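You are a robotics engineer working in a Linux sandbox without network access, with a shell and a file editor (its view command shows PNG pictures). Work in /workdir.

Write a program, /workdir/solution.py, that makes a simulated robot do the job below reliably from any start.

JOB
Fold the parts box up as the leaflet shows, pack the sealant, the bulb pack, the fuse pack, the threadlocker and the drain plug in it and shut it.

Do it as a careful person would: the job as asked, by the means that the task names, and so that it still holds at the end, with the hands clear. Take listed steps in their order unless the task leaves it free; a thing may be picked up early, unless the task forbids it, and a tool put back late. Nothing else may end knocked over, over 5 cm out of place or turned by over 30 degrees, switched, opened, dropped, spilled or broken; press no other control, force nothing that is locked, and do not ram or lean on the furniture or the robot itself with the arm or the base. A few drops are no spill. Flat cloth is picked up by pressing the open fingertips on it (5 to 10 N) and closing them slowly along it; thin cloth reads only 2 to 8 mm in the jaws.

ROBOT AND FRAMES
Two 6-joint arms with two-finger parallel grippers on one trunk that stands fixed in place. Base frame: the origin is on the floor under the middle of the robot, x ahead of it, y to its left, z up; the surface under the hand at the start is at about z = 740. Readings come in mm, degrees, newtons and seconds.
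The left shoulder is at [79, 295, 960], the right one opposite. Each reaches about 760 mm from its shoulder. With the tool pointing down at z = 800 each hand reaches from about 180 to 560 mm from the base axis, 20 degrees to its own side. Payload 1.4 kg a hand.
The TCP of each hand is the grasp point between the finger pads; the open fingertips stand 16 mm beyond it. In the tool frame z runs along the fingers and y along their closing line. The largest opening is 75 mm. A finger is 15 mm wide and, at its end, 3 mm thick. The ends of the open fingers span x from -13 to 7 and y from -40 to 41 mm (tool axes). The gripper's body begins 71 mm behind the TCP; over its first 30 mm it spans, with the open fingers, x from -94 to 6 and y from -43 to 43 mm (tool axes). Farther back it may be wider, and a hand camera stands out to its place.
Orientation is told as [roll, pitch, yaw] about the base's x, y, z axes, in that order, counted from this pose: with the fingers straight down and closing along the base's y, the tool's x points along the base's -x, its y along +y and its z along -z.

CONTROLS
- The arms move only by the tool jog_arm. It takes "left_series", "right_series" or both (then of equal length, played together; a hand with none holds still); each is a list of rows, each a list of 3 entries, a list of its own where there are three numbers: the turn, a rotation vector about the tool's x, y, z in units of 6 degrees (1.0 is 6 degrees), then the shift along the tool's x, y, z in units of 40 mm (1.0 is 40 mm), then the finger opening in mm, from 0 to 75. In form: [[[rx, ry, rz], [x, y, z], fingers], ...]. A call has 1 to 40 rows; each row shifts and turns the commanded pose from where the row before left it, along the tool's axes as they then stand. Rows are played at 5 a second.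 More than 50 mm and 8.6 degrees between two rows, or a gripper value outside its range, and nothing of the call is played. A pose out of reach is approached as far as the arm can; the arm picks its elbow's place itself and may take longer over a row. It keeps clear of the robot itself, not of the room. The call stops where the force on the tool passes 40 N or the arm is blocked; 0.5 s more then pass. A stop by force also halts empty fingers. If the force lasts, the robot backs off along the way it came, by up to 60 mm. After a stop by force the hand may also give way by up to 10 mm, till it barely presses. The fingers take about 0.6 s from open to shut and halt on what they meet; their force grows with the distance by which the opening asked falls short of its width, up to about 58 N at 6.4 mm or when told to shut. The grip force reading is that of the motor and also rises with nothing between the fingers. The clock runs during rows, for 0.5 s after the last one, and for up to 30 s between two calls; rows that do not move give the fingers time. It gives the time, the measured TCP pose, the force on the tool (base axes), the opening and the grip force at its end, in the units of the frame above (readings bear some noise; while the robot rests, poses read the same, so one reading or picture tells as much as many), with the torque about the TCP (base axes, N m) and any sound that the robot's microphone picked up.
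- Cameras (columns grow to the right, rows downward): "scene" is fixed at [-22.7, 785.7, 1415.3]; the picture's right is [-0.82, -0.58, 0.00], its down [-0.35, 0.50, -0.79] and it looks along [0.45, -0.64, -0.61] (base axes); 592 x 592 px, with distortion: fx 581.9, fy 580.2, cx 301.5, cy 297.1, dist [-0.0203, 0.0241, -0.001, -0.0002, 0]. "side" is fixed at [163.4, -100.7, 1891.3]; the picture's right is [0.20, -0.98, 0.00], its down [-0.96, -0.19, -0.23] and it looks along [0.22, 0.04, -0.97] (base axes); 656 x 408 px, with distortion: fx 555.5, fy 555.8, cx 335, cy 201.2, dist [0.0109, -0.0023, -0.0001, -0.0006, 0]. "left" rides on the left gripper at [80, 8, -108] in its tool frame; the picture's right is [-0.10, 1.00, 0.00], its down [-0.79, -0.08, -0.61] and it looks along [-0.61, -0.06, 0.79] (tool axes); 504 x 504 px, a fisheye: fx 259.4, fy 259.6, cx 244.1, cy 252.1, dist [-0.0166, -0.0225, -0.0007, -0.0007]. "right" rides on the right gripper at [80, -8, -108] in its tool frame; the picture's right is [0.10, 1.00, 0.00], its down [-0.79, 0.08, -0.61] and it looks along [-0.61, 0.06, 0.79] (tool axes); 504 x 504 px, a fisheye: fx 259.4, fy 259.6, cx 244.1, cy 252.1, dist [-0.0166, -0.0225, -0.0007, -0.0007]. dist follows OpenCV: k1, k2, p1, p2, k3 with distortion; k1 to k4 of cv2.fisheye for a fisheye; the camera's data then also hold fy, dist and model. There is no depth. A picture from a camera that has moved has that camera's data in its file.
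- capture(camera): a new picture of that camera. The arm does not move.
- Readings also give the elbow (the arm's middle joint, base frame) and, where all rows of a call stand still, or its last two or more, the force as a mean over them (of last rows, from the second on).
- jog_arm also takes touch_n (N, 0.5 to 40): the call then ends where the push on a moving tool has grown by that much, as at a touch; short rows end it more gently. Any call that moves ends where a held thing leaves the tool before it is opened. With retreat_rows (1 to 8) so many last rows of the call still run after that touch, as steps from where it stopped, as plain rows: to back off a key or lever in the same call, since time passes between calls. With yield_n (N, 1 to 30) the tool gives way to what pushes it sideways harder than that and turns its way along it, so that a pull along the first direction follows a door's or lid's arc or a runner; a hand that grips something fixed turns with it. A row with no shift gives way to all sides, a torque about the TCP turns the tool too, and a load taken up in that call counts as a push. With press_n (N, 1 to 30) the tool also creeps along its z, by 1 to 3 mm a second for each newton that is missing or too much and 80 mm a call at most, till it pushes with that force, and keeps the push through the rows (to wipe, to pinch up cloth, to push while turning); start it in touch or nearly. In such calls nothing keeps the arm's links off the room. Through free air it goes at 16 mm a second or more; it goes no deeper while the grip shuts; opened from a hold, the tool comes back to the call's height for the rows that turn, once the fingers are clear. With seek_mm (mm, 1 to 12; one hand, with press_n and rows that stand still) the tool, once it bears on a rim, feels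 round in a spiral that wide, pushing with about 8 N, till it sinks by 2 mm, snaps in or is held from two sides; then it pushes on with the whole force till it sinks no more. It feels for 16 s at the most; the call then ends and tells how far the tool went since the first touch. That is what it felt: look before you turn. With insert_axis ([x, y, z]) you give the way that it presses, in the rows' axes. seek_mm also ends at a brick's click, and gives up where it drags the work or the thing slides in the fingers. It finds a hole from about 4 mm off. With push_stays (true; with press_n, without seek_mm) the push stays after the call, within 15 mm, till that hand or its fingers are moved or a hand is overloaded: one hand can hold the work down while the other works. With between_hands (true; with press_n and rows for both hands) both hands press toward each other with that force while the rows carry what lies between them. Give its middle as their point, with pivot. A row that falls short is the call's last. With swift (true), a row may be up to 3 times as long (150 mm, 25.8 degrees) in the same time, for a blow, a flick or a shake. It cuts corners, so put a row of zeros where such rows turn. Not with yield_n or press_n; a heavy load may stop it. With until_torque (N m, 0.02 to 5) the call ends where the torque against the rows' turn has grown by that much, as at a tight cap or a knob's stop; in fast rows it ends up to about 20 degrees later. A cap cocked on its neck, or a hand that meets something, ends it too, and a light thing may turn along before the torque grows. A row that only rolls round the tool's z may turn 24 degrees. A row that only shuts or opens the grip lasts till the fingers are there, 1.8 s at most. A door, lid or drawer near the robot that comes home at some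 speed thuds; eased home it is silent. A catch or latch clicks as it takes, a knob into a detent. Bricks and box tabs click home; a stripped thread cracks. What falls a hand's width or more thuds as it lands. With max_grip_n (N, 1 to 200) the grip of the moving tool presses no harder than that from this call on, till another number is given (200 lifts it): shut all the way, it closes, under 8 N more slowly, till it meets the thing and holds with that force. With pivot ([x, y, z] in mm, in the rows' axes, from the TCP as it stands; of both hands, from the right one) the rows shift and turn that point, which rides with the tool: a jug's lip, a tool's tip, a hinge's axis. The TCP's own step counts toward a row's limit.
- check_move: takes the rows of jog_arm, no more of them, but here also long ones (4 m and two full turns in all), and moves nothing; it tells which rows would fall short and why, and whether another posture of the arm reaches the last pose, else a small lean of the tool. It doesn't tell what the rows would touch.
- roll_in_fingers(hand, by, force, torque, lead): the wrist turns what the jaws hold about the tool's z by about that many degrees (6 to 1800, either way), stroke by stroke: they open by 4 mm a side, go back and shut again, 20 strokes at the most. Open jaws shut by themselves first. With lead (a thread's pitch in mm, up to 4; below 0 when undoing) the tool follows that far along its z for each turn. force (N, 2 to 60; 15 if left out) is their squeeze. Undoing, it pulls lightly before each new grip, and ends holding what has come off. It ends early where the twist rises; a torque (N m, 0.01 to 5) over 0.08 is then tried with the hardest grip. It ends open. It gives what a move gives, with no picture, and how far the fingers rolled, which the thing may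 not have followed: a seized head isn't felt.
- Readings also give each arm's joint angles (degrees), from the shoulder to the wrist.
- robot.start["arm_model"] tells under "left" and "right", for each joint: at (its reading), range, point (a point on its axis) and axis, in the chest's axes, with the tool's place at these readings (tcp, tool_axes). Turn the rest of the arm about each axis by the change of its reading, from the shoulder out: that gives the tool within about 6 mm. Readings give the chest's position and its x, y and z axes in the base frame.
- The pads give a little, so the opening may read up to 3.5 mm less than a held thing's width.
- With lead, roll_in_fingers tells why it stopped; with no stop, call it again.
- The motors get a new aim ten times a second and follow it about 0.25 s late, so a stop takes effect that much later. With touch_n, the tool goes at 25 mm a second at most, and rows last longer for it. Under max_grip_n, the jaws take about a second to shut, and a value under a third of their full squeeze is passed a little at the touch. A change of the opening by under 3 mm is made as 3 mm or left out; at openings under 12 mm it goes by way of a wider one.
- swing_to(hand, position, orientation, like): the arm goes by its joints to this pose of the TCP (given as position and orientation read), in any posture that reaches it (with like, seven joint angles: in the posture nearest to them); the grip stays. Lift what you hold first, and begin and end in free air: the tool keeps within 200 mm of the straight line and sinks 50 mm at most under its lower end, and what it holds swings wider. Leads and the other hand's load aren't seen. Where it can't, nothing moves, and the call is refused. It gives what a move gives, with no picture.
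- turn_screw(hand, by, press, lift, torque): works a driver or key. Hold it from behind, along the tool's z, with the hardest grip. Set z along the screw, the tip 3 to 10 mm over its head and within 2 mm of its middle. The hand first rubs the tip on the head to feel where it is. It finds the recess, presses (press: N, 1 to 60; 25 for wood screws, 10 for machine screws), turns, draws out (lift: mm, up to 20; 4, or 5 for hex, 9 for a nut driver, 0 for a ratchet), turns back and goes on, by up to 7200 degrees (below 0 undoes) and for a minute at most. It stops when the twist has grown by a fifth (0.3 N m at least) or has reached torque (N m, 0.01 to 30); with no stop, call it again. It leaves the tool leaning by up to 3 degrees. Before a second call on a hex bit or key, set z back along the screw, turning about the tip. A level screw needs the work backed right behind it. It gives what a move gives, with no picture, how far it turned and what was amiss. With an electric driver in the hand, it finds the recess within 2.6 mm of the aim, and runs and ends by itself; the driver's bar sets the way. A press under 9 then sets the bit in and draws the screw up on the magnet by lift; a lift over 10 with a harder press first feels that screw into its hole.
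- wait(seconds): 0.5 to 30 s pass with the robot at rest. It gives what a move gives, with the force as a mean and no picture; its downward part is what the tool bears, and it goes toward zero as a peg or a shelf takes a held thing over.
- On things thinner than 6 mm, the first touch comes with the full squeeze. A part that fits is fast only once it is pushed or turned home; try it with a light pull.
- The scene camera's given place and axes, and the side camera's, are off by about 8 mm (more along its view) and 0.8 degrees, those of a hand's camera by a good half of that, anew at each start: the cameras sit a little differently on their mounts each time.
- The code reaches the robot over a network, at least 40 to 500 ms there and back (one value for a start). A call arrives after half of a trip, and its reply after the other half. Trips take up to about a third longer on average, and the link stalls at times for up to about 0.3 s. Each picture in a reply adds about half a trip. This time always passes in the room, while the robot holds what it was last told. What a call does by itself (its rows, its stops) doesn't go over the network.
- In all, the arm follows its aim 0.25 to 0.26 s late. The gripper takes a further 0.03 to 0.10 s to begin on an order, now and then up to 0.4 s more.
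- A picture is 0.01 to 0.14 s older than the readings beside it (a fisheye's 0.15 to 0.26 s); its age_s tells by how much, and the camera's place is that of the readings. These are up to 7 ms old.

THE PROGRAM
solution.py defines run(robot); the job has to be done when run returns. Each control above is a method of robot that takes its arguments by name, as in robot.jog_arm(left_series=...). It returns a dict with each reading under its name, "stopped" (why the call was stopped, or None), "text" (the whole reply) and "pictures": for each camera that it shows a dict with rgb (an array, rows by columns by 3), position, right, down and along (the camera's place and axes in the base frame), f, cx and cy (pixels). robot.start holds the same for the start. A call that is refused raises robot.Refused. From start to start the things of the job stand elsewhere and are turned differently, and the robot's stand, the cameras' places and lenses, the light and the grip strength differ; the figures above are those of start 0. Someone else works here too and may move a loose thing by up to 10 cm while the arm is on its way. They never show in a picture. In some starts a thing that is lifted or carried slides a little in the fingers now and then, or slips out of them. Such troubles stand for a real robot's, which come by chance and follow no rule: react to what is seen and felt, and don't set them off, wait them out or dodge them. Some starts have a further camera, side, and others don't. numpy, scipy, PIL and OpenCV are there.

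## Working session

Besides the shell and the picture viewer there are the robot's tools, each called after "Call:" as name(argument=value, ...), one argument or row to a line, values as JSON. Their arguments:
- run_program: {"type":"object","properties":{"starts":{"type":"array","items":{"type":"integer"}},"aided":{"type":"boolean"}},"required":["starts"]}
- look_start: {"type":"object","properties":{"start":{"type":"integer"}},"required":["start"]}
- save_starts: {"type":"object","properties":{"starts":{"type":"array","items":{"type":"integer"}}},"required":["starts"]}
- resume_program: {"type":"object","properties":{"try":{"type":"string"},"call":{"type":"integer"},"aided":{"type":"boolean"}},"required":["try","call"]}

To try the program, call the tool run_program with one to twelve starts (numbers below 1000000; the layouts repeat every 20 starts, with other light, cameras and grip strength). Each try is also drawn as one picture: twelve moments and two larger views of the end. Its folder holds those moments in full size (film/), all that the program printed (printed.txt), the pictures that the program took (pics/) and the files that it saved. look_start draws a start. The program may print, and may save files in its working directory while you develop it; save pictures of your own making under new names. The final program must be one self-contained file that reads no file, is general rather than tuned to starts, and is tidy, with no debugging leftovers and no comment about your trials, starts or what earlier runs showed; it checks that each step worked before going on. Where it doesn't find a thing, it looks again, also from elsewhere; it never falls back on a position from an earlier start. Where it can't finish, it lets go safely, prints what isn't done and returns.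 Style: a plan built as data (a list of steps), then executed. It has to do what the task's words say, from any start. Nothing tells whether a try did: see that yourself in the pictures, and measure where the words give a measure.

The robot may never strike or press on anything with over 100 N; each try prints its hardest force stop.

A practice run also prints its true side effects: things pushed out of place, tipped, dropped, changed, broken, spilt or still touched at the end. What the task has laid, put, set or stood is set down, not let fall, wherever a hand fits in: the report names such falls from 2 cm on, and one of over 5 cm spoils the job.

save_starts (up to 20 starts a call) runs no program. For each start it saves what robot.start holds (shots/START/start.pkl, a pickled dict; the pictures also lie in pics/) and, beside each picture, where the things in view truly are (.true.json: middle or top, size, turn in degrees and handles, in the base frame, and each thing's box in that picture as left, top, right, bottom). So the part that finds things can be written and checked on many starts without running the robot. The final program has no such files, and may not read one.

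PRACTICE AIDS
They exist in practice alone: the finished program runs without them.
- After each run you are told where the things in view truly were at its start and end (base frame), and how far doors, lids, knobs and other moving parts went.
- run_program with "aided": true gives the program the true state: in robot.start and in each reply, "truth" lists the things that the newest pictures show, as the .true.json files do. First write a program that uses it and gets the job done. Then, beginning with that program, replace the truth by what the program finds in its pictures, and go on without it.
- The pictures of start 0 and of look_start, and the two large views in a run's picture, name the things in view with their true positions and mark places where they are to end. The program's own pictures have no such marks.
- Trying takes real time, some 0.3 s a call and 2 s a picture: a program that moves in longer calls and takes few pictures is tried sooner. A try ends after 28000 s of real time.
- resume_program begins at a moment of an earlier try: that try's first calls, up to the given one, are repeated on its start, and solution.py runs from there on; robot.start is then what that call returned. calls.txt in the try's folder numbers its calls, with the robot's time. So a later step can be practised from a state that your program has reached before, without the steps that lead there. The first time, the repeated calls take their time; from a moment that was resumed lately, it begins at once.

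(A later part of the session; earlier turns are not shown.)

```bash
cd /workdir; cat src/p1_geometry.py src/p2_box.py
```

```text
import math
import re
from collections import namedtuple

import cv2
import numpy as np
from scipy.optimize import least_squares
from scipy.spatial.transform import Rotation

# ---------------------------------------------------------------- geometry (mm, degrees, newtons)

X, Y, Z = np.eye(3)
MIRROR = np.diag([1.0, -1.0, 1.0, 1.0])
FINGERS_DOWN = np.diag([-1.0, 1.0, -1.0])
TABLE = 740.0


class Trouble(Exception):
    """A step could not be done as it was meant."""


def vec(*values):
    return np.array(values, float)


def norm(v):
    return float(np.linalg.norm(v))


def cos_sin(angle):
    return math.cos(math.radians(angle)), math.sin(math.radians(angle))


def rx(angle):
    c, s = cos_sin(angle)
    return np.array([[1, 0, 0], [0, c, -s], [0, s, c]])


def ry(angle):
    c, s = cos_sin(angle)
    return np.array([[c, 0, s], [0, 1, 0], [-s, 0, c]])


def rz(angle):
    c, s = cos_sin(angle)
    return np.array([[c, -s, 0], [s, c, 0], [0, 0, 1]])


def turn(rotation_vector):
    return cv2.Rodrigues(np.radians(np.asarray(rotation_vector, float)))[0]


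def turn_of(matrix):
    return Rotation.from_matrix(matrix).as_rotvec(degrees=True)


def frame(rotation=None, origin=(0, 0, 0)):
    T = np.eye(4)
    if rotation is not None:
        T[:3, :3] = rotation
    T[:3, 3] = origin
    return T


def inverse(T):
    return frame(T[:3, :3].T, -T[:3, :3].T @ T[:3, 3])


def apply(T, points):
    return np.asarray(points, float) @ T[:3, :3].T + T[:3, 3]


def about(point, axis, angle):
    """The turn about a line."""
    R = turn(np.asarray(axis, float) * angle)
    return frame(R, point - R @ point)


def shifted(T, shift):
    return frame(origin=shift) @ T


def heading(T):
    return math.degrees(math.atan2(T[1, 0], T[0, 0]))


def wrapped(angle, period=360.0):
    return (angle + period / 2) % period - period / 2


def fingertip(finger=0, opening=0.0):
    """The inner edge of one finger's end (finger +1 or -1) in the tool frame; 0 is between them."""
    return vec(1, finger * opening / 2, 16)


def hand_pose(point, yaw=0.0, pitch=0.0, roll=0.0, at=fingertip()):
    """The pose that puts the tool's point `at` on `point`.

    Pitch leans the hand to its camera's side; roll points the fingers toward the tool's +y.
    """
    R = rz(yaw) @ ry(-pitch) @ rx(roll) @ FINGERS_DOWN
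    return frame(R, np.asarray(point, float) - R @ at)


def between(A, B, count, at=np.zeros(3)):
    """Poses from A (left out) to B, along which the tool's point `at` goes straight."""
    rotation = turn_of(A[:3, :3].T @ B[:3, :3])
    a, b = apply(A, at), apply(B, at)
    poses = []
    for k in range(1, count + 1):
        R = A[:3, :3] @ turn(rotation * k / count)
        poses.append(frame(R, a + (b - a) * k / count - R @ at))
    return poses


def steps_between(A, B, shift, rotation):
    far = norm(A[:3, 3] - B[:3, 3]) / shift
    turned = norm(turn_of(A[:3, :3].T @ B[:3, :3])) / rotation
    return max(1, math.ceil(max(far, turned)))


# ---------------------------------------------------------------- the arms' build

SIDE = {"left": 1, "right": -1}
JOINT_RANGE = np.array([[-148, 173], [-88, 118], [2, 175], [-88, 88], [2, 178], [-118, 118.0]])
UPPER_ARM, FOREARM, ELBOW_BEND, WRIST, HAND, HAND_OFFSET = 264.0, 252.24, 13.76, 74.0, 166.3, 44.0
JOINT_STIFFNESS = vec(80, 80, 80, 12, 12, 10)       # N m per radian
CHEST_PLATE = (vec(-200, -430, 800), vec(150, 430, 850))


def arm_chain(side, q):
    """The tool's pose, the joints' places from the shoulder out, and the wrist link's axes."""
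    swing = rz(-side * q[0])
    shoulder = vec(60, 300 * side, 960) + 20 * swing[:, 0]
    elbow = shoulder + UPPER_ARM * (swing @ ry(q[1]))[:, 2]
    wrist = elbow + FOREARM * (swing @ ry(q[1] + q[2] - ELBOW_BEND))[:, 2]
    link = swing @ ry(q[1] + q[2] + q[3])
    cuff = wrist + WRIST * link[:, 2]
    R = link @ rx(-side * (q[4] - 90)) @ rz(-side * q[5])
    return frame(R, cuff + R @ vec(HAND_OFFSET, 0, HAND)), (shoulder, elbow, wrist, cuff), link


def forward(side, q):
    return arm_chain(side, q)[0]


def joints_for(side, T):
    """The joint angles for a tool pose, and how far they stay from their ends (below 0: too far)."""
    R = T[:3, :3]
    cuff = T[:3, 3] - R @ vec(HAND_OFFSET, 0, HAND) - vec(60, 300 * side, 960)
    swing = math.degrees(math.atan2(cuff[1], cuff[0]))
    local = rz(-swing) @ R
    aside = math.degrees(math.asin(min(1.0, max(-1.0, local[1, 2]))))
    pitch = math.degrees(math.atan2(local[0, 2], local[2, 2])) % 360
    rest = (ry(pitch) @ rx(-aside)).T @ local
    c, s = cos_sin(pitch)
    out, up = math.hypot(cuff[0], cuff[1]) - 20 - WRIST * s, cuff[2] - WRIST * c
    bend = (out * out + up * up - UPPER_ARM ** 2 - FOREARM ** 2) / (2 * UPPER_ARM * FOREARM)
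    bend = math.acos(min(1.0, max(-1.0, bend)))
    lift = math.degrees(math.atan2(out, up)
                        - math.atan2(FOREARM * math.sin(bend), UPPER_ARM + FOREARM * math.cos(bend)))
    elbow = math.degrees(bend) + ELBOW_BEND
    q = vec(-side * swing, lift, elbow, pitch - lift - elbow, 90 + side * aside, -side * heading(rest))
    stretch = math.degrees(bend) - 15 - max(0.0, math.hypot(out, up) - UPPER_ARM - FOREARM)
    return q, min((q - JOINT_RANGE[:, 0]).min(), (JOINT_RANGE[:, 1] - q).min(), stretch)


def jacobian(side, q, at):
    """How the tool's point `at` moves with each joint, in metres per radian."""
    here = apply(forward(side, q), at)
    moved = [apply(forward(side, q + 1e-3 * step), at) for step in np.eye(6)]
    return (np.array(moved) - here).T / (1000 * math.radians(1e-3))


def beads(a, b, count, radius):
    return np.c_[np.linspace(a, b, count), np.full(count, radius)]


FINGER_BALLS = np.array([[1, 1, 12, 4], [-3, 3, 2, 7], [-1, 6, -16, 8], [-22, 6, -16, 9], [-5, 13, -38, 13],
                         [-30, 13, -40, 13], [-55, 13, -48, 10], [-82, 13, -55, 11.0]])
BODY_BALLS = np.vstack([[[x, y, -70, 15] for x in (-7, -44, -81) for y in (-33, 0, 33)], [[-82, 0, -98, 17]],
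                        beads((-44, 0, -105), (-44, 0, -165), 3, 30), beads((0, 0, -123), (60, 7, -123), 4, 8),
                        [[88, 8, -120, 20]]])
FINGER_BALL_COUNT = 2 * len(FINGER_BALLS)
HAND_BALL_COUNT = FINGER_BALL_COUNT + len(BODY_BALLS)


def arm_balls(side, q, opening):
    """Balls (x, y, z, radius) that cover the fingers, the hand and the arm, in that order."""
    T, (shoulder, elbow, wrist, cuff), link = arm_chain(side, q)
    finger = FINGER_BALLS + vec(0, opening / 2, 0, 0)
    hand = np.vstack([finger, finger * vec(1, -1, 1, 1), BODY_BALLS * vec(1, side, 1, 1)])
    hand[:, :3] = apply(T, hand[:, :3])
    crook = elbow - 60 * (rz(-side * q[0]) @ ry(q[1] + q[2]))[:, 0]
    housings = [[*(wrist + link @ vec(-40, 0, 35)), 30], [*(wrist + 35 * link[:, 2]), 28],
                [*(cuff - 50 * link[:, 0]), 32], [*(cuff - 72 * link[:, 0]), 32]]
    return np.vstack([hand, housings, beads(crook, wrist, 7, 30), beads(shoulder, elbow, 6, 36)[2:]])


def gap_to_balls(balls, others):
    apart = np.linalg.norm(balls[:, None, :3] - others[None, :, :3], axis=2)
    return float((apart - balls[:, None, 3] - others[None, :, 3]).min())


def gap_to_block(balls, low, high, pose=None):
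    centres = balls[:, :3] if pose is None else apply(inverse(pose), balls[:, :3])
    outside = np.maximum(0, np.maximum(low - centres, centres - high))
    return float((np.linalg.norm(outside, axis=1) - balls[:, 3]).min())


# ---------------------------------------------------------------- the parts box
# Its frame lies on the table under the middle of the floor panel, with y toward the lid and x away
# from the robot. The frame is a mirrored one where the lid lies to the robot's right.

CARD = 2.8
Panel = namedtuple("Panel", "parent hinge outward length outline")


def both_halves(half):
    return half + [(-x, y) for x, y in reversed(half)]


def make_panels():
    panels = {}

    def add(name, parent, hinge, outward, length, outline):
        panels[name] = Panel(parent, vec(*hinge, CARD / 2), outward, length, np.array(outline, float))

    add("floor", None, (0, 0), Y, 0, both_halves([(101.5, -81.5), (101.5, 81.6)]))
    add("front wall", "floor", (0, -81.5), -Y, 52.9, both_halves([(102.7, -81.5), (102.7, -134.4)]))
    add("wall top", "front wall", (0, -134.4), -Y, 6.9, both_halves([(99.4, -134.4), (99.4, -141.3)]))
    add("inner wall", "wall top", (0, -141.3), -Y, 50.9, both_halves(
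        [(99.4, -141.3), (95.5, -192.2), (71.5, -192.2), (71.5, -195.2), (38.5, -195.2), (38.5, -192.2)]))
    add("back wall", "floor", (0, 81.6), Y, 53.0, both_halves([(101.8, 81.6), (101.8, 134.6)]))
    add("lid", "back wall", (0, 134.6), Y, 153.9, both_halves([(97.9, 134.6), (97.9, 288.0)]))
    add("flap", "lid", (0, 288.5), Y, 44.8, both_halves([(93.3, 288.5), (81.1, 333.3)]))
    for name, s in (("far", 1), ("near", -1)):
        add(f"{name} side", "floor", (101.5 * s, 0), X * s, 53.4,
            [(101.5 * s, -78.5), (154.9 * s, -78.5), (154.9 * s, 78.5), (101.5 * s, 78.5)])
        for end, e in (("front", -1), ("back", 1)):
            ear = [(104.8, 78.2), (153.1, 78.2), (153.1, 119), (143, 138.2), (104.8, 138.2)]
            add(f"{name} {end} ear", f"{name} side", (129 * s, 78.2 * e), Y * e, 60.0,
                [(x * s, y * e) for x, y in ear])
        wing = [(97, 141.2), (105.4, 142.9), (115.9, 149.5), (125.5, 160), (134.8, 175), (142.9, 190.9),
                (142.9, 265), (98.8, 282.1), (97, 282.1)]
        add(f"{name} wing", "lid", (97 * s, 228), X * s, 45.9, [(x * s, y) for x, y in wing])
    return panels


PANELS = make_panels()
HINGED = [name for name in PANELS if name != "floor"]


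def fold_axis(name):
    return np.cross(PANELS[name].outward, Z)


def panel_frames(angles):
    """For each panel, the move from its place in the flat blank to its place at these fold angles."""
    frames = {"floor": np.eye(4)}
    for name in HINGED:
        panel = PANELS[name]
        frames[name] = frames[panel.parent] @ about(panel.hinge, fold_axis(name), angles[name])
    return frames


def inside_outline(points, outline):
    """Which of the points (n, 2) lie within the outline."""
    a, b = outline, np.roll(outline, -1, axis=0)
    x, y = points[:, :1], points[:, 1:2]
    rise = np.where(b[:, 1] == a[:, 1], 1e-9, b[:, 1] - a[:, 1])
    crossed = ((a[:, 1] > y) != (b[:, 1] > y)) & (x < a[:, 0] + (y - a[:, 1]) * (b[:, 0] - a[:, 0]) / rise)
    return crossed.sum(axis=1) % 2 == 1


def gaps_to_panel(balls, name, pose):
    """Each ball's distance from one panel whose flat place is moved by `pose`."""
    local = apply(inverse(pose), balls[:, :3])
    a = PANELS[name].outline
    edge = np.roll(a, -1, axis=0) - a
    offset = local[:, None, :2] - a
    along = np.clip((offset * edge).sum(axis=2) / (edge * edge).sum(axis=1), 0, 1)
    beside = np.linalg.norm(offset - along[..., None] * edge, axis=2).min(axis=1)
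    beside[inside_outline(local[:, :2], a)] = 0
    return np.hypot(beside, np.maximum(0, abs(local[:, 2] - CARD / 2) - CARD / 2)) - balls[:, 3]


class Box:
    """What is known of the parts box: its frame and the angle of each crease."""

    def __init__(self, pose):
        self.pose = pose
        self.angles = dict.fromkeys(HINGED, 0.0)

    @property
    def mirrored(self):
        return np.linalg.det(self.pose[:3, :3]) < 0

    def frames(self):
        return {name: self.pose @ T for name, T in panel_frames(self.angles).items()}

    def tool_pose(self, local):
        """A hand's pose in the box's frame, told in the base frame."""
        return self.pose @ local @ (MIRROR if self.mirrored else np.eye(4))

    def gap(self, balls):
        return min(gaps_to_panel(balls, name, T).min() for name, T in self.frames().items())
```

```bash
cd /workdir; cat src/p4_motion.py src/p5_bench.py
```

```text
# ---------------------------------------------------------------- moving the arms

# A waypoint: the true pose, the opening, the force to put on the work at the tool's point `at`,
# and a set-off of the joints on top of that.
Way = namedtuple("Way", "pose opening force at trim", defaults=(None, (0, 0, 0), fingertip(), 0))
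ROW_LIMIT = (48, 8.3)


def read_pose(reply, name):
    roll, pitch, yaw = reply[name + "_orientation"]
    return frame(rz(yaw) @ ry(pitch) @ rx(roll) @ FINGERS_DOWN, reply[name + "_position"])


class Arm:
    """One arm. Its joints are soft, so each command is set off for friction and for the force wanted."""

    def __init__(self, name, reply):
        self.name, self.side = name, SIDE[name]
        self.offsets = np.zeros(6)                      # true joint angles less the read ones
        self.mount = np.eye(4)                          # true camera pose in the reported one
        self.friction = vec(0.25, 0.65, 0.6, 0.45, 0.5, 0.35)
        self.heading = np.zeros(6)                      # which way each joint last went
        self.lean = np.zeros(6)                         # joint set-off that makes the force
        self.opening = 75.0
        self.note(reply)
        self.sent = read_pose(reply, name)
        self.aim = self.pose

    def note(self, reply):
        self.read = joints_for(self.side, read_pose(reply, self.name))[0]
        self.force = np.array(reply[self.name + "_contact_force"])
        self.width = reply[self.name + "_grip_width"]

    @property
    def pose(self):
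        return forward(self.side, self.read + self.offsets)

    def balls(self):
        return arm_balls(self.side, self.read + self.offsets, self.width)

    def miss(self, way):
        return norm(apply(self.pose, way.at) - apply(way.pose, way.at))

    def joints(self, pose):
        q, margin = joints_for(self.side, pose)
        if margin < 0.5:
            raise Trouble(f"the {self.name} arm does not reach {np.round(pose[:3, 3])}")
        return q

    def commands(self, ways, step, rotation):
        """The poses and openings to command along the waypoints; the arm's aim moves on to the last one."""
        aim, lean, opening, heading, last = self.aim, self.lean, self.opening, self.heading, self.sent
        previous, commands = joints_for(self.side, aim)[0] + lean, []
        for way in ways:
            torque = jacobian(self.side, self.joints(way.pose), way.at).T @ np.asarray(way.force, float)
            new_lean = np.degrees(torque / JOINT_STIFFNESS) + way.trim
            new_opening = opening if way.opening is None else way.opening
            if new_opening > opening and opening == self.opening < self.width - 4:
                opening = max(new_opening, self.width)  # out of a grip the fingers open at once
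            count = max(steps_between(aim, way.pose, step, rotation), math.ceil(abs(new_lean - lean).max() / 2.5))
            for k, pose in enumerate(between(aim, way.pose, count, way.at), 1):
                q = self.joints(pose) + lean + (new_lean - lean) * k / count
                heading = np.clip(heading + (q - previous) / 0.15, -1, 1)
                previous = q
                command = np.clip(q - self.offsets + heading * self.friction, *(JOINT_RANGE + (1, -1)).T)
                command[2] = max(command[2], ELBOW_BEND + 12)
                target = forward(self.side, command)
                fingers = float(opening + (new_opening - opening) * k / count)
                commands += [(part, fingers) for part in between(last, target, steps_between(last, target, *ROW_LIMIT))]
                last = target
            aim, lean, opening = way.pose, new_lean, new_opening
        self.aim, self.lean, self.opening, self.heading = aim, lean, opening, heading
        return commands or [(last, float(opening))]

    def way_back(self, pose, fingers):
        return [(part, float(fingers)) for part in between(self.sent, pose, steps_between(self.sent, pose, 20, 4))]

    def row(self, pose, fingers):
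        move, self.sent = inverse(self.sent) @ pose, pose
        return [(turn_of(move[:3, :3]) / 6).tolist(), (move[:3, 3] / 40).tolist(), fingers]


class Hands:
    """Both arms and the link to the robot."""

    def __init__(self, robot):
        self.robot = robot
        self.arms = {name: Arm(name, robot.start) for name in SIDE}
        self.heard = ""
        self.waiting = None

    def other(self, arm):
        return self.arms["left" if arm.name == "right" else "right"]

    def note(self, reply):
        for arm in self.arms.values():
            arm.note(reply)
        self.heard += str(reply.get("heard") or "")

    def play(self, queues, **options):
        """Plays up to 40 commands an arm. Gives why it was cut short, if it was."""
        series = {arm.name + "_series": [arm.row(*command) for command in queue] for arm, queue in queues.items()}
        reply = self.robot.jog_arm(**series, **options)
        self.note(reply)
        why = reply["stopped"] or next((str(reply[key]) for key in reply if "out of reach" in key), None)
        if why:                                         # the robot now aims both arms at where they are
            for arm in self.arms.values():
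                wanted, arm.sent = arm.sent, read_pose(reply, arm.name)
                if arm not in queues and arm.lean.any():
                    self.waiting = {arm: arm.way_back(wanted, arm.opening)}
            if self.waiting:
                waiting, self.waiting = self.waiting, None
                self.play(waiting)
        return why

    def move(self, paths, step=8.0, rotation=5.0, still=0, **options):
        """Takes each arm along its waypoints, `step` mm a row, then stands for `still` rows."""
        queues = {arm: arm.commands(ways, step, rotation) for arm, ways in paths.items()}
        while any(queues.values()):
            count = max(map(len, queues.values())) + still
            queues, still = {arm: queue + queue[-1:] * (count - len(queue)) for arm, queue in queues.items()}, 0
            why = self.play({arm: queue[:40] for arm, queue in queues.items()}, **options)
            row = re.search(r"row (\d+)", why or "")
            if not why:
                queues = {arm: queue[40:] for arm, queue in queues.items()}
            elif "left the tool" in why and row:
                done = int(row[1])
                queues = {arm: arm.way_back(*queue[done - 1]) + queue[done:] for arm, queue in queues.items()}
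            else:
                for arm in queues:
                    arm.aim, arm.lean, arm.heading = arm.pose, np.zeros(6), np.zeros(6)
                raise Trouble(f"a move was cut short: {why}")

    def track(self, arm, ways, within=2.5, times=3, trim=0, **options):
        """Goes from waypoint to waypoint and works off what the arm falls short of each; gives the set-off reached."""
        for way in ways:
            for _ in range(times):
                self.move({arm: [way._replace(trim=trim)]}, **options)
                trim = trim + 0.8 * (arm.joints(way.pose) - arm.read - arm.offsets)
                if arm.miss(way) < within:
                    break
        return trim
# ---------------------------------------------------------------- the work place

class Bench:
    """The hands together with what is known of the things round them."""

    def __init__(self, robot):
        self.hands = Hands(robot)
        self.arms = self.hands.arms
        self.box = None
        self.blocks = []                                # (low, high, pose) of things to keep off
        self.random = np.random.default_rng(1)

    def room(self, arm, q, opening):
        """How much more room than needed the arm has: to the other arm, the chest, the table and the rest."""
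        balls = arm_balls(arm.side, q, opening)
        hand = balls[:HAND_BALL_COUNT + 4]
        lowest = (hand[:, 2] - hand[:, 3]).min() - TABLE
        gaps = [gap_to_balls(balls, self.hands.other(arm).balls()) - 28, gap_to_block(balls, *CHEST_PLATE) - 22,
                lowest - 30, self.box.gap(hand) - 22 if self.box and lowest < 290 else 99]
        return vec(*gaps, min([gap_to_block(balls, *block) for block in self.blocks], default=99) - 22)

    def route(self, arm, goal, opening):
        """Joint angles that lead to the goal without touching anything."""
        start = joints_for(arm.side, arm.aim)[0]
        need = np.minimum(0, np.minimum(self.room(arm, start, opening), self.room(arm, goal, opening)) - 3)

        def line(a, b):
            return np.linspace(a, b, int(abs(a - b).max() / 3.5) + 2)[1:]

        def free(a, b):
            return all((self.room(arm, q, opening) >= need).all() and joints_for(arm.side, forward(arm.side, q))[1] > 0.5
                       for q in self.random.permutation(line(a, b)))

        def drawn_off(q, reach):
            shift = self.random.normal(vec(0, 0.3 * arm.side, 0.7) * reach, 0.4 * reach)
            drawn, margin = joints_for(arm.side, shifted(forward(arm.side, q), shift))
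            return drawn if margin > 1 and free(q, drawn) else q

        if free(start, goal):
            return line(start, goal)
        for attempt in range(120):
            first, last = (drawn_off(q, 50 + 2 * attempt) for q in (start, goal))
            if free(first, last):
                return np.vstack([line(start, first), line(first, last), line(last, goal)])
        raise Trouble(f"the {arm.name} arm has no free way to {np.round(forward(arm.side, goal)[:3, 3])}")

    def travel(self, arm, way):
        """A quick move through free air."""
        opening = arm.opening if way.opening is None else way.opening
        route = self.route(arm, arm.joints(way.pose), max(opening, arm.opening))
        ways = [Way(forward(arm.side, q), way.opening) for q in route]
        self.hands.move({arm: ways}, step=45, rotation=8)

    def move(self, arm, *ways, **options):
        self.hands.move({arm: ways}, **options)
```

```bash
cd /workdir; cat dev/lib.py dev/proto.py dev/dry.py dev/mk.py; cat solution.py; echo ------; cat dev/full1.py
```

```text
import sys,pickle,json,os
sys.path.insert(0,'/workdir/dev')
import mk
open('/tmp/all_%d.py'%os.getpid(),'w').write(mk.source())
exec(compile(mk.source(),'/tmp/all_%d.py'%os.getpid(),'exec'))
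np.set_printoptions(precision=1,suppress=True,linewidth=200)
TN={'left side':'near side','right side':'far side','left front ear':'near front ear','right front ear':'far front ear','left back ear':'near back ear','right back ear':'far back ear','left lid wing':'near wing','right lid wing':'far wing','lid flap':'flap'}
def short(n): return {'far wing':'FWi','near wing':'NWi'}.get(n) or (''.join(w[0] for w in n.split()).upper() if ' ' in n else n)
CAL0={'left':(vec(0.09,0.68,-0.27,0.5,0.47,-3.48),vec(0.79,-2.75,-4.99,-0.04,-0.21,0.06)),
      'right':(vec(0.49,-0.1,0.82,-1.41,1.29,2.83),vec(2.04,3.91,1.78,0.05,0.04,0.1))}
class Tap:
    """logs every call"""
    def __init__(s,r): s.r=r;s.start=r.start;s.Refused=r.Refused;s.log=[('start',None,r.start)];s.extra=None
    def __getattr__(s,n):
        def f(**k):
            r=getattr(s.r,n)(**k);s.log.append((n,dict(k,extra=s.extra() if s.extra else None),r))
            if r.get('heard'): print('   SOUND',len(s.log)-1,r['heard'])
            return r
        return f
    def save(s):
        if not isinstance(s.r,Fake): pickle.dump(s.log,open('log.pkl','wb'))
def truth_into(box,truth,pose=True):
    got={}
    for t in truth:
        if t['name']=='parts box' and pose:
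            box.pose=frame(rz(t['yaw']),[*t['centre'][:2],740])
            if abs(t['yaw'])>90: box.pose=box.pose@np.diag([-1.,1,1,1])
        if 'now' in t:
            n=t['name'][10:];n=TN.get(n,n)
            if box.mirrored: n=n.replace('near','@').replace('far','near').replace('@','far')
            got[n]=t['now']
    return got
class Fake:
    fake=True
    class Refused(Exception): pass
    def __init__(s,i):
        s.start=pickle.load(open(f'/workdir/shots/{i}/start.pkl','rb'));s.T={h:read_pose(s.start,h) for h in SIDE};s.g={h:75 for h in SIDE};s.t=0
    def rep(s):
        r={'stopped':None,'text':'','clock':s.t,'pictures':s.start['pictures'],'truth':[]}
        for h in SIDE: r.update({h+'_position':s.T[h][:3,3],h+'_orientation':Rotation.from_matrix(s.T[h][:3,:3]@FINGERS_DOWN).as_euler('xyz',degrees=True),h+'_contact_force':[0,0,0],h+'_grip_width':s.g[h],h+'_finger_force':0})
        return r
    def jog_arm(s,**k):
        for h in SIDE:
            for t,p,g in k.get(h+'_series',[]): s.T[h]=s.T[h]@frame(turn(np.array(t)*6),np.array(p)*40);s.g[h]=g
        s.t+=.9+.2*len(k.get('left_series') or k['right_series'])
        return s.rep()
    def capture(s,camera): return s.rep()
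    def wait(s,seconds): return s.rep()
def checked(bench):
    """offline: wanted poses stand for the true ones; prints tight places"""
    H=bench.hands;mv=H.move;import traceback
    def move(paths,*a,**k):
        for arm,ways in paths.items():
            o=H.other(arm);ob=arm_balls(o.side,joints_for(o.side,o.aim)[0],o.opening);A=arm.aim;g=arm.opening;worst={}
            for w in ways:
                g=g if w.opening is None else w.opening
                for T in between(A,w.pose,steps_between(A,w.pose,20,8),w.at):
                    q,m=joints_for(arm.side,T);b=arm_balls(arm.side,q,g);body=b[FINGER_BALL_COUNT:]
                    for key,v,lim in (('arm',gap_to_balls(b,ob),18),('plate',gap_to_block(b,*CHEST_PLATE),16),('table',(body[:,2]-body[:,3]).min()-740,12),('box',bench.box.gap(body[:20]),6),('joint',m,4)):
                        if v<lim and v<worst.get(key,(99,))[0]: worst[key]=(round(v),q.round().astype(int).tolist() if key=='joint' else '')
                A=w.pose
            if worst:
                fr=[f for f in traceback.extract_stack() if f.name not in('move','travel','<module>','f')][-1]
                print('  tight',arm.name,fr.name,fr.lineno,worst)
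        mv(paths,*a,**k)
        for arm in H.arms.values(): arm.read=joints_for(arm.side,arm.aim)[0]-arm.offsets
    H.move=move
from lib import *
class F(Folder):
    def setup(s,tap): s.last={};s.lastp=0;s.tap=tap;s.fake=isinstance(tap.r,Fake)
    def see(s,*cams,pose=True,keep=True,**guess):
        got={}
        for c in cams:
            c={'f':s.front.name,'b':s.back.name}.get(c,c);r=s.tap.capture(camera=c);got.update(truth_into(s.box,r['truth'],pose))
        if keep: s.box.angles.update({n:guess[short(n)] for n in HINGED if short(n) in guess});s.box.angles.update(got)
        if not s.fake: print(f"#{len(s.tap.log)-1}",{short(n):round(v) for n,v in got.items() if abs(v-s.last.get(n,0))>1},*([] if norm(s.box.pose-s.lastp)<1 else [s.box.pose[:2,3],round(heading(s.box.pose))]));s.last.update({n:v for n,v in got.items() if abs(v-s.last.get(n,0))>1});s.lastp=s.box.pose
    def peek(s,arm,*names):
        if not s.fake: print('  pk',*names,s.tip(arm),arm.force,arm.width,end=' ');s.see(arm.name,pose=False,keep=False)
    def tip(s,arm): return apply(inverse(s.box.pose)@arm.pose,fingertip())
    def drag(s,goals,N=10):
        b=s.bench;spots={s.front:(0,-165),s.back:(0,308)}
        loc=lambda arm,z,F=0:s.way(hand_pose((*spots[arm],z),s.yaw_of(arm),15,at=vec(7,0,16)),60,(0,0,-F),vec(7,0,16))
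        for arm in spots: b.travel(arm,loc(arm,50))
        b.hands.move({a:[loc(a,10)] for a in spots},step=20);b.hands.move({a:[loc(a,2),loc(a,2,N)] for a in spots},step=4)
        for x,y,yaw in goals:
          goal=frame(rz(yaw),(x,y,740))@(MIRROR if s.box.mirrored else np.eye(4))
          for k in range(3):
            d=goal[:3,3]-s.box.pose[:3,3];M=goal@inverse(s.box.pose)
            if norm(d)<5 and abs(heading(M))<1.5: break
            n=int(max(norm(d)/7,abs(heading(M))/1.5))+1;paths={}
            for a in spots:
                Ts=[frame(None,d*i/n)@about(s.box.pose[:3,3],Z,heading(M)*i/n)@a.aim for i in range(n+1)]
                v=Ts[1][:3,3]-Ts[0][:3,3];paths[a]=[Way(T,None,vec(0,0,-N)+.55*N*v/norm(v),vec(7,0,16)) for T in Ts]
            b.hands.move(paths,step=20);s.box.pose=goal;s.see('side')
        for a in spots: a.aim=shifted(a.pose,Z*3)
        b.hands.move({a:[Way(a.aim),Way(shifted(a.aim,Z*60))] for a in spots},step=20)
def begin(robot,pose=None):
    tap=Tap(robot);b=Bench(tap)
    for h,a in b.arms.items(): a.offsets=CAL0[h][0];a.aim=a.pose
    b.box=Box(frame(rz(3.2),(379,64,740)) if pose is None else pose)
    f=F(b);f.setup(tap)
    if f.fake: checked(b)
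    tap.extra=lambda:dict(arms={h:{k:getattr(a,k) for k in('sent','aim','lean','heading','opening')} for h,a in b.arms.items()},pose=b.box.pose.copy(),angles=dict(b.box.angles))
    return tap,b,f
def park(f,arm):
    f.bench.travel(arm,Way(hand_pose((330,330*arm.side,940))))
def shift_item(b,arm,p,yaw,to):
    P=lambda p,z,g=None:Way(hand_pose((*p,740+z),yaw),g)
    b.travel(arm,P(p,60,75));b.move(arm,P(p,4),step=15);b.move(arm,P(p,4,0),still=3,max_grip_n=10)
    b.move(arm,P(p,16),P(to,16),P(to,4),step=25);b.move(arm,P(to,4,75),still=2,max_grip_n=200);b.move(arm,P(to,70),step=30)

def resume(robot,run,call):
    """call must be the last jog of a move"""
    import glob
    log=pickle.load(open(glob.glob(f'/workdir/runs/{run}*')[0]+'/log.pkl','rb'));x=log[call][1]['extra']
    if isinstance(robot,Fake): robot.start=log[call][2];robot.T={h:x['arms'][h]['sent'] for h in SIDE}
    tap,b,f=begin(robot)
    tap.log=log[:call+1]
    for h,a in b.arms.items(): a.__dict__.update(x['arms'][h])
    for k in range(call,len(log)):
        if k>call and log[k][0]!='capture': x=log[k][1]['extra'];break
    b.box.pose=x['pose'];b.box.angles=x['angles']
    return tap,b,f
import sys,runpy
from proto import *
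ns=runpy.run_path(os.environ.get('S','/workdir/solution.py'))
for a in sys.argv[1:] or ['']:
    r=Fake(0);print('--',a)
    try: ns['run'](r,*([frame(None,(*map(float,a.split(',')),740))] if a else []))
    except Trouble as e:
        import traceback;print('TROUBLE',e,[(f.name,f.lineno) for f in traceback.extract_tb(e.__traceback__)][1:4])
    print('time',r.t)
import glob
def source(): return ''.join(open(f).read() for f in sorted(glob.glob('/workdir/src/p*.py')))
import sys; sys.path.insert(0,'/workdir/dev')
from proto import *
def run(robot,pose=None):
    tap,b,f=resume(robot,'054',261);R,L=f.front,f.back
    def see(*c):
        p=f.box.pose;f.see(*c,keep=False);print('    ',f.tip(L),L.force)
        if norm(f.box.pose-p)>25: raise Trouble('moved')
    try:
        b.move(L,f.pushing_lid(91,30,132,3,1.5),still=25);see('f')
        b.move(L,f.pushing_lid(90,10,132,5),*(f.pushing_lid(a,10,132,15) for a in(80,65,50,38)),step=15);see('f','side')
        f.box.angles.update({'back wall':48,'lid':10})
        f.ungrip_front();see('f');f.hold_front()
        b.move(L,*(f.pushing_lid(a,10,132,4,1) for a in np.linspace(45,90,6)),step=14);see('f')
        f.box.angles.update({'back wall':90,'lid':60})
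        b.move(L,*(f.pushing_lid(91,a,132,3,1.5) for a in np.linspace(10,58,8)[1:]),step=14);see('f','scene')
        f.free_front();see('f','scene')
        for a0,a1 in((58,70),(70,80),(80,90)):
            f.box.angles['lid']=a1
            b.move(L,*(f.pushing_lid(91,a,132,2,2.5) for a in np.linspace(a0,a1,3)[1:]),step=8,still=1);see('f','scene')
        b.move(L,f.pushing_lid(91,90,132,2,15),still=5);see('f','scene')
        b.move(L,f.pushing_lid(91,90,132,2),f.pushing_lid(91,90,132,30),step=8);see('f','scene')
        b.move(L,f.pushing_lid(91,90,132,150),step=20);see('f','scene','side')
    except Trouble as e: print('TROUBLE',e)
    finally: tap.save()
------
import sys; sys.path.insert(0,'/workdir/dev')
from proto import *
def run(robot,pose=None):
    tap,b,f=begin(robot,pose);R,L=f.front,f.back
    pk=f.peek;f.peek=lambda *a:(print(a[1:]) if f.fake and len(a)>1 and not isinstance(a[1],str) else None)
    def crack(arm,name,*a,**k):
        for n in range(3):
            f.break_crease(arm,name,*a,**k);f.see(arm.name,**{short(name):21})
            if f.box.angles[name]+(name=='wall top')*f.box.angles['inner wall']>11: return
        raise Trouble('flat')
    try:
        park(f,L);shift_item(b,R,(421,-202),12,(340,-450))
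        f.drag([(372,-38,0)]);f.see('side');park(f,L)
        crack(R,'wall top',-20,0,15,reach=57.8,angle=54)
        crack(R,'far side',-60,90,15)
        crack(R,'near side',-60,90,0,angle=42)
        park(f,R)
        crack(L,'far wing',10,-90,0)
        crack(L,'near wing',10,-90,0,angle=42)
        crack(L,'flap',0,0,0)
        f.hold(L,0,60)
        f.fold_over(R,'far side',-55,90,38,156,21,15);f.see('f',FS=95,FFE=-40,FBE=-40)
        f.fold_over(R,'near side',-55,90,38,156,21,15);f.see('f',NS=95,NFE=-40,NBE=-40)
        f.raise_hand(L,100);park(f,L);f.see('side');f.hold(R,-15,-124,45)
        f.fold_ear(L,'far','back',156,3,15);f.see('b',FBE=88)
        f.fold_ear(L,'near','back',156,3);f.see('b',NBE=88)
        f.raise_hand(R,100);f.hold(L,0,235)
        f.fold_ear(R,'far','front',152,3,10);f.see('f',FFE=86)
        f.fold_ear(R,'near','front',152,3);f.see('f',NFE=86)
        f.raise_front();f.see('f',FW=50,WT=8,IW=16)
        f.roll_front();f.peek=pk;f.hook_tabs();f.see('f',FW=90,WT=90,IW=90);f.press_tabs();f.see('f')
    except Trouble as e: print('TROUBLE',e)
    finally: tap.save()
```

```bash
cd /workdir; ls runs | tail -12; ls runs/056_start0; cat dev/tr.py dev/show.py; cat runs/056_start0/printed.txt | tail -60
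```

```text
045_start0
046_start0
047_start0
048_start0
049_start0
050_start0
051_start0
052_start0
053_start0
054_start0
055_start0
056_start0
calls.txt
film
film.png
log.pkl
pics
printed.txt
solution.py
from lib import *
import glob
run=sorted(glob.glob('/workdir/runs/'+(sys.argv[1] if sys.argv[1]!='-' else '')+'*'))[-1]
log=pickle.load(open(run+'/log.pkl','rb'));lo,hi=int(sys.argv[2]),int(sys.argv[3])
for i,(n,k,r) in enumerate(log):
    if lo<=i<=hi and n=='jog_arm':
        for h in SIDE:
            if h+'_series' in k:
                T=forward(SIDE[h],joints_for(SIDE[h],read_pose(r,h))[0]+CAL0[h][0])
                print(i,h[0],len(k[h+'_series']),'tip',apply(T,fingertip())-[0,0,740],'F',r[h+'_contact_force'],'w',r[h+'_grip_width'],r[h+'_finger_force'],r['stopped'] or '',r.get('heard',''))
import sys,pickle,cv2,numpy as np,glob
run=sorted(glob.glob('/workdir/runs/'+(sys.argv[1] if sys.argv[1]!='-' else '')+'*'))[-1]
log=pickle.load(open(run+'/log.pkl','rb'));cams=sys.argv[2].split(',')
lo=int(sys.argv[3]) if len(sys.argv)>3 else 0;hi=int(sys.argv[4]) if len(sys.argv)>4 else 9999
W=int(sys.argv[5]) if len(sys.argv)>5 else 380
ims=[]
for i,(k,a,r) in enumerate(log):
    if k=='capture' and a['camera'] in cams and lo<=i<=hi:
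        a=a['camera'];m=r['pictures'][a]['rgb'][:,:,::-1]
        if a=='scene' and 'start0' in run: m=m[170:450,220:500]
        if a=='side' and 'start0' in run: m=m[70:340,160:430]
        if a in('left','right'): m=m[::-1,::-1]
        m=cv2.resize(m,(W,W),interpolation=cv2.INTER_CUBIC).copy();cv2.putText(m,f'{i} {a}',(5,18),0,.6,(0,0,255),2);ims.append(m)
n=max(1,min(len(ims),1560//W))
while len(ims)%n: ims.append(ims[0]*0)
cv2.imwrite('/workdir/v/m.png',np.vstack([np.hstack(ims[i:i+n]) for i in range(0,len(ims),n)]))
#263 {'WT': 90, 'IW': 90, 'FW': 90, 'flap': 104, 'lid': 32, 'NFE': 90, 'FS': 91, 'NWi': 98, 'FWi': 103} [373. -30.] -2
     [  0.   18.4 159. ] [-2.6  3.6 -0.8]
#266 {'lid': 14}
     [ -1.9 225.3 116.5] [-3.5 -2.2  0.4]
#269 {}
     [ -1.9 225.3 116.5] [-3.3 -2.7  1. ]
#274 {'lid': 21, 'NS': 90}
     [  0.9  63.  177.7] [-4.4  2.3 -0.5]
#277 {'lid': 61}
     [ -1.5 -28.2 115.2] [-5.7  5.3  1.5]
#280 {'BW': 90}
     [ -1.5 -28.1 115.4] [-3.7  4.2  0.9]
#283 {'lid': 76}
     [ -2.  -40.   86.5] [-2.2  3.6  1.3]
#286 {'lid': 88}
     [ -2.6 -43.4  62.6] [-2.8  4.2  1.1]
#289 {'lid': 93}
     [ -2.9 -43.8  52.9] [ 1.5  0.5 10.3]
#292 {}
     [ -4.  -41.6  49.5] [ 0.2  0.3 21.2]
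#295 {'lid': 86} [375. -33.] -2
     [ -3.2 -46.4  72.5] [ 0.6 -0.5 -2.2]
#299 {'lid': 54} [375. -37.] -1
     [ -1.6 -50.2 191.4] [-5.4  4.8 -2.9]
```

```bash
cd /workdir; python3 dev/show.py 056 scene,right 277 300 380; cat runs/053_start0/solution.py; cat runs/054_start0/solution.py; cat runs/052_start0/solution.py; cat runs/053_start0/printed.txt | tail -30
```

```text
import sys; sys.path.insert(0,'/workdir/dev')
from proto import *
def run(robot,pose=None):
    tap,b,f=resume(robot,'052',241);R,L=f.front,f.back
    f.box.angles.update({'flap':104})
    try:
        f.raise_hand(R,100);f.hold_front()
        f.lift_lid();f.see('side','b','f','scene',BW=30)
        w=f.box.angles['back wall'];l=f.box.angles['lid']
        if w+l<20: raise Trouble('low')
        b.travel(L,f.pushing_lid(w,l,200,40));b.move(L,f.pushing_lid(w,l,132,30),step=15);f.peek(L)
        b.move(L,*(f.pushing_lid(a,l,132,4,1.5) for a in np.linspace(w,90,10)),step=14);f.see('f','scene',keep=False)
        f.box.angles.update({'back wall':90,'lid':20})
        b.move(L,*(f.pushing_lid(91,a,132,3,1.5) for a in np.linspace(l,20,5)[1:]),step=14);f.see('f','scene',keep=False)
        f.free_front();f.see('f','scene',keep=False)
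        for a0,a1 in((20,50),(50,65),(65,78),(78,90)):
            f.box.angles['lid']=a1
            b.move(L,*(f.pushing_lid(91,a,132,2,2.5) for a in np.linspace(a0,a1,3)[1:]),step=8,still=1);f.see('f','scene',keep=False);print(f.tip(L),L.force)
        b.move(L,f.pushing_lid(91,90,132,2,15),still=5);f.see('f','scene');print(f.tip(L),L.force)
        b.move(L,f.pushing_lid(91,90,132,2),f.pushing_lid(91,90,132,30),step=8);f.see('f','scene')
        b.move(L,f.pushing_lid(91,90,132,150),step=20);f.see('f','scene','side')
    except Trouble as e: print('TROUBLE',e)
    finally: tap.save()
import sys; sys.path.insert(0,'/workdir/dev')
from proto import *
def run(robot,pose=None):
    tap,b,f=resume(robot,'053',246);R,L=f.front,f.back
    f.box.angles.update({'flap':104})
    try:
        f.lift_lid();f.box.angles['back wall']=15;f.see('b')
        b.travel(L,f.pushing_lid(14,0,205,0));b.move(L,f.pushing_lid(5,0,185,0),f.pushing_lid(5,0,132,0),step=12);f.peek(L)
        b.move(L,*(f.pushing_lid(a,0,132,4,1.5) for a in np.linspace(10,90,12)),step=14);f.see('f','scene',keep=False)
        f.box.angles.update({'back wall':90,'lid':20})
        b.move(L,*(f.pushing_lid(91,a,132,3,1.5) for a in np.linspace(0,20,5)[1:]),step=14);f.see('f','scene',keep=False)
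        f.free_front();f.see('f','scene',keep=False)
        for a0,a1 in((20,50),(50,65),(65,78),(78,90)):
            f.box.angles['lid']=a1
            b.move(L,*(f.pushing_lid(91,a,132,2,2.5) for a in np.linspace(a0,a1,3)[1:]),step=8,still=1);f.see('f','scene',keep=False);print(f.tip(L),L.force)
        b.move(L,f.pushing_lid(91,90,132,2,15),still=5);f.see('f','scene');print(f.tip(L),L.force)
        b.move(L,f.pushing_lid(91,90,132,2),f.pushing_lid(91,90,132,30),step=8);f.see('f','scene')
        b.move(L,f.pushing_lid(91,90,132,150),step=20);f.see('f','scene','side')
    except Trouble as e: print('TROUBLE',e)
    finally: tap.save()
import sys; sys.path.insert(0,'/workdir/dev')
from proto import *
def run(robot,pose=None):
    tap,b,f=resume(robot,'051',206);R,L=f.front,f.back
    f.box.angles.update({'near wing':55})
    try:
        f.fold_over(L,'near wing',25,-90,38,162,15,1);f.see('b',NWi=98)
        f.raise_hand(R,60);f.hold(R,0,158,38,above=60);f.fold_over(L,'flap',0,0,15,162,18,12,-25,30);f.see('b',flap=104)
        f.raise_hand(R,100);f.hold_front()
        f.lift_lid();f.see('side','b',BW=30)
        w=f.box.angles['back wall'];l=f.box.angles['lid']
        b.travel(L,f.pushing_lid(w,l,190,40));b.move(L,f.pushing_lid(w,l,132,25),step=15);f.peek(L)
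        b.move(L,*(f.pushing_lid(a,l,132,4,1.5) for a in np.linspace(w,90,10)),step=14);f.peek(L)
        b.move(L,*(f.pushing_lid(91,a,132,3,1.5) for a in np.linspace(l,42,7)[1:]),step=14);f.see('side','scene')
        f.box.angles.update({'back wall':90,'lid':42})
        b.move(R,Way(R.aim),Way(shifted(R.aim,vec(0,-60,30))),step=15)
        for a0,a1 in((42,60),(60,72),(72,82),(82,90)):
            b.move(L,*(f.pushing_lid(91,a,132,2,2.5) for a in np.linspace(a0,a1,3)[1:]),step=8,still=1);f.see('f','scene',keep=False);print(f.tip(L),L.force)
        b.move(L,f.pushing_lid(91,90,132,2,15),still=5);f.see('f','scene');print(f.tip(L),L.force)
        b.move(L,f.pushing_lid(91,90,132,2),f.pushing_lid(91,90,132,30),step=8);f.see('f','scene')
        b.move(L,f.pushing_lid(91,90,132,150),step=20);f.see('f','scene','side')
    except Trouble as e: print('TROUBLE',e)
    finally: tap.save()
  pk [ -4.1 285.2  20.5] [-0.4 -0.3  2.1] 2.4 #250 {'flap': 105, 'WT': 90, 'IW': 91, 'FW': 90, 'NWi': 98, 'FS': 91, 'FWi': 104, 'NS': 90} [372. -31.] -1
  pk [ -2.7 188.4 182.1] [-1.4  5.7 -0.8] 2.4 #252 {'flap': 85, 'lid': 12}
#258 {'flap': 93, 'lid': -2, 'FBE': 87} [373. -30.] -2
  pk [ -2.2 263.9  58.5] [ 2.8  3.7 -0.8] 14.6 #261 {'flap': 124, 'NFE': 90}
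#264 {'NBE': 87, 'BW': 15}
#267 {}
#271 {}
#274 {}
[ -4.4 -19.3 124.8] [-2.7  1.9 -0.5]
#277 {}
[ -4.7 -34.6  93.1] [-3.6  4.5  0.9]
#280 {}
[ -6.  -41.4  63.2] [-3.8  3.8  0.7]
#283 {}
[ -8.5 -40.8  34. ] [ 0.8 -0.3  1.5]
#286 {}
[-26.7 -14.5   4. ] [ 1.7 -1.8  6.4]
#289 {}
#293 {}
```

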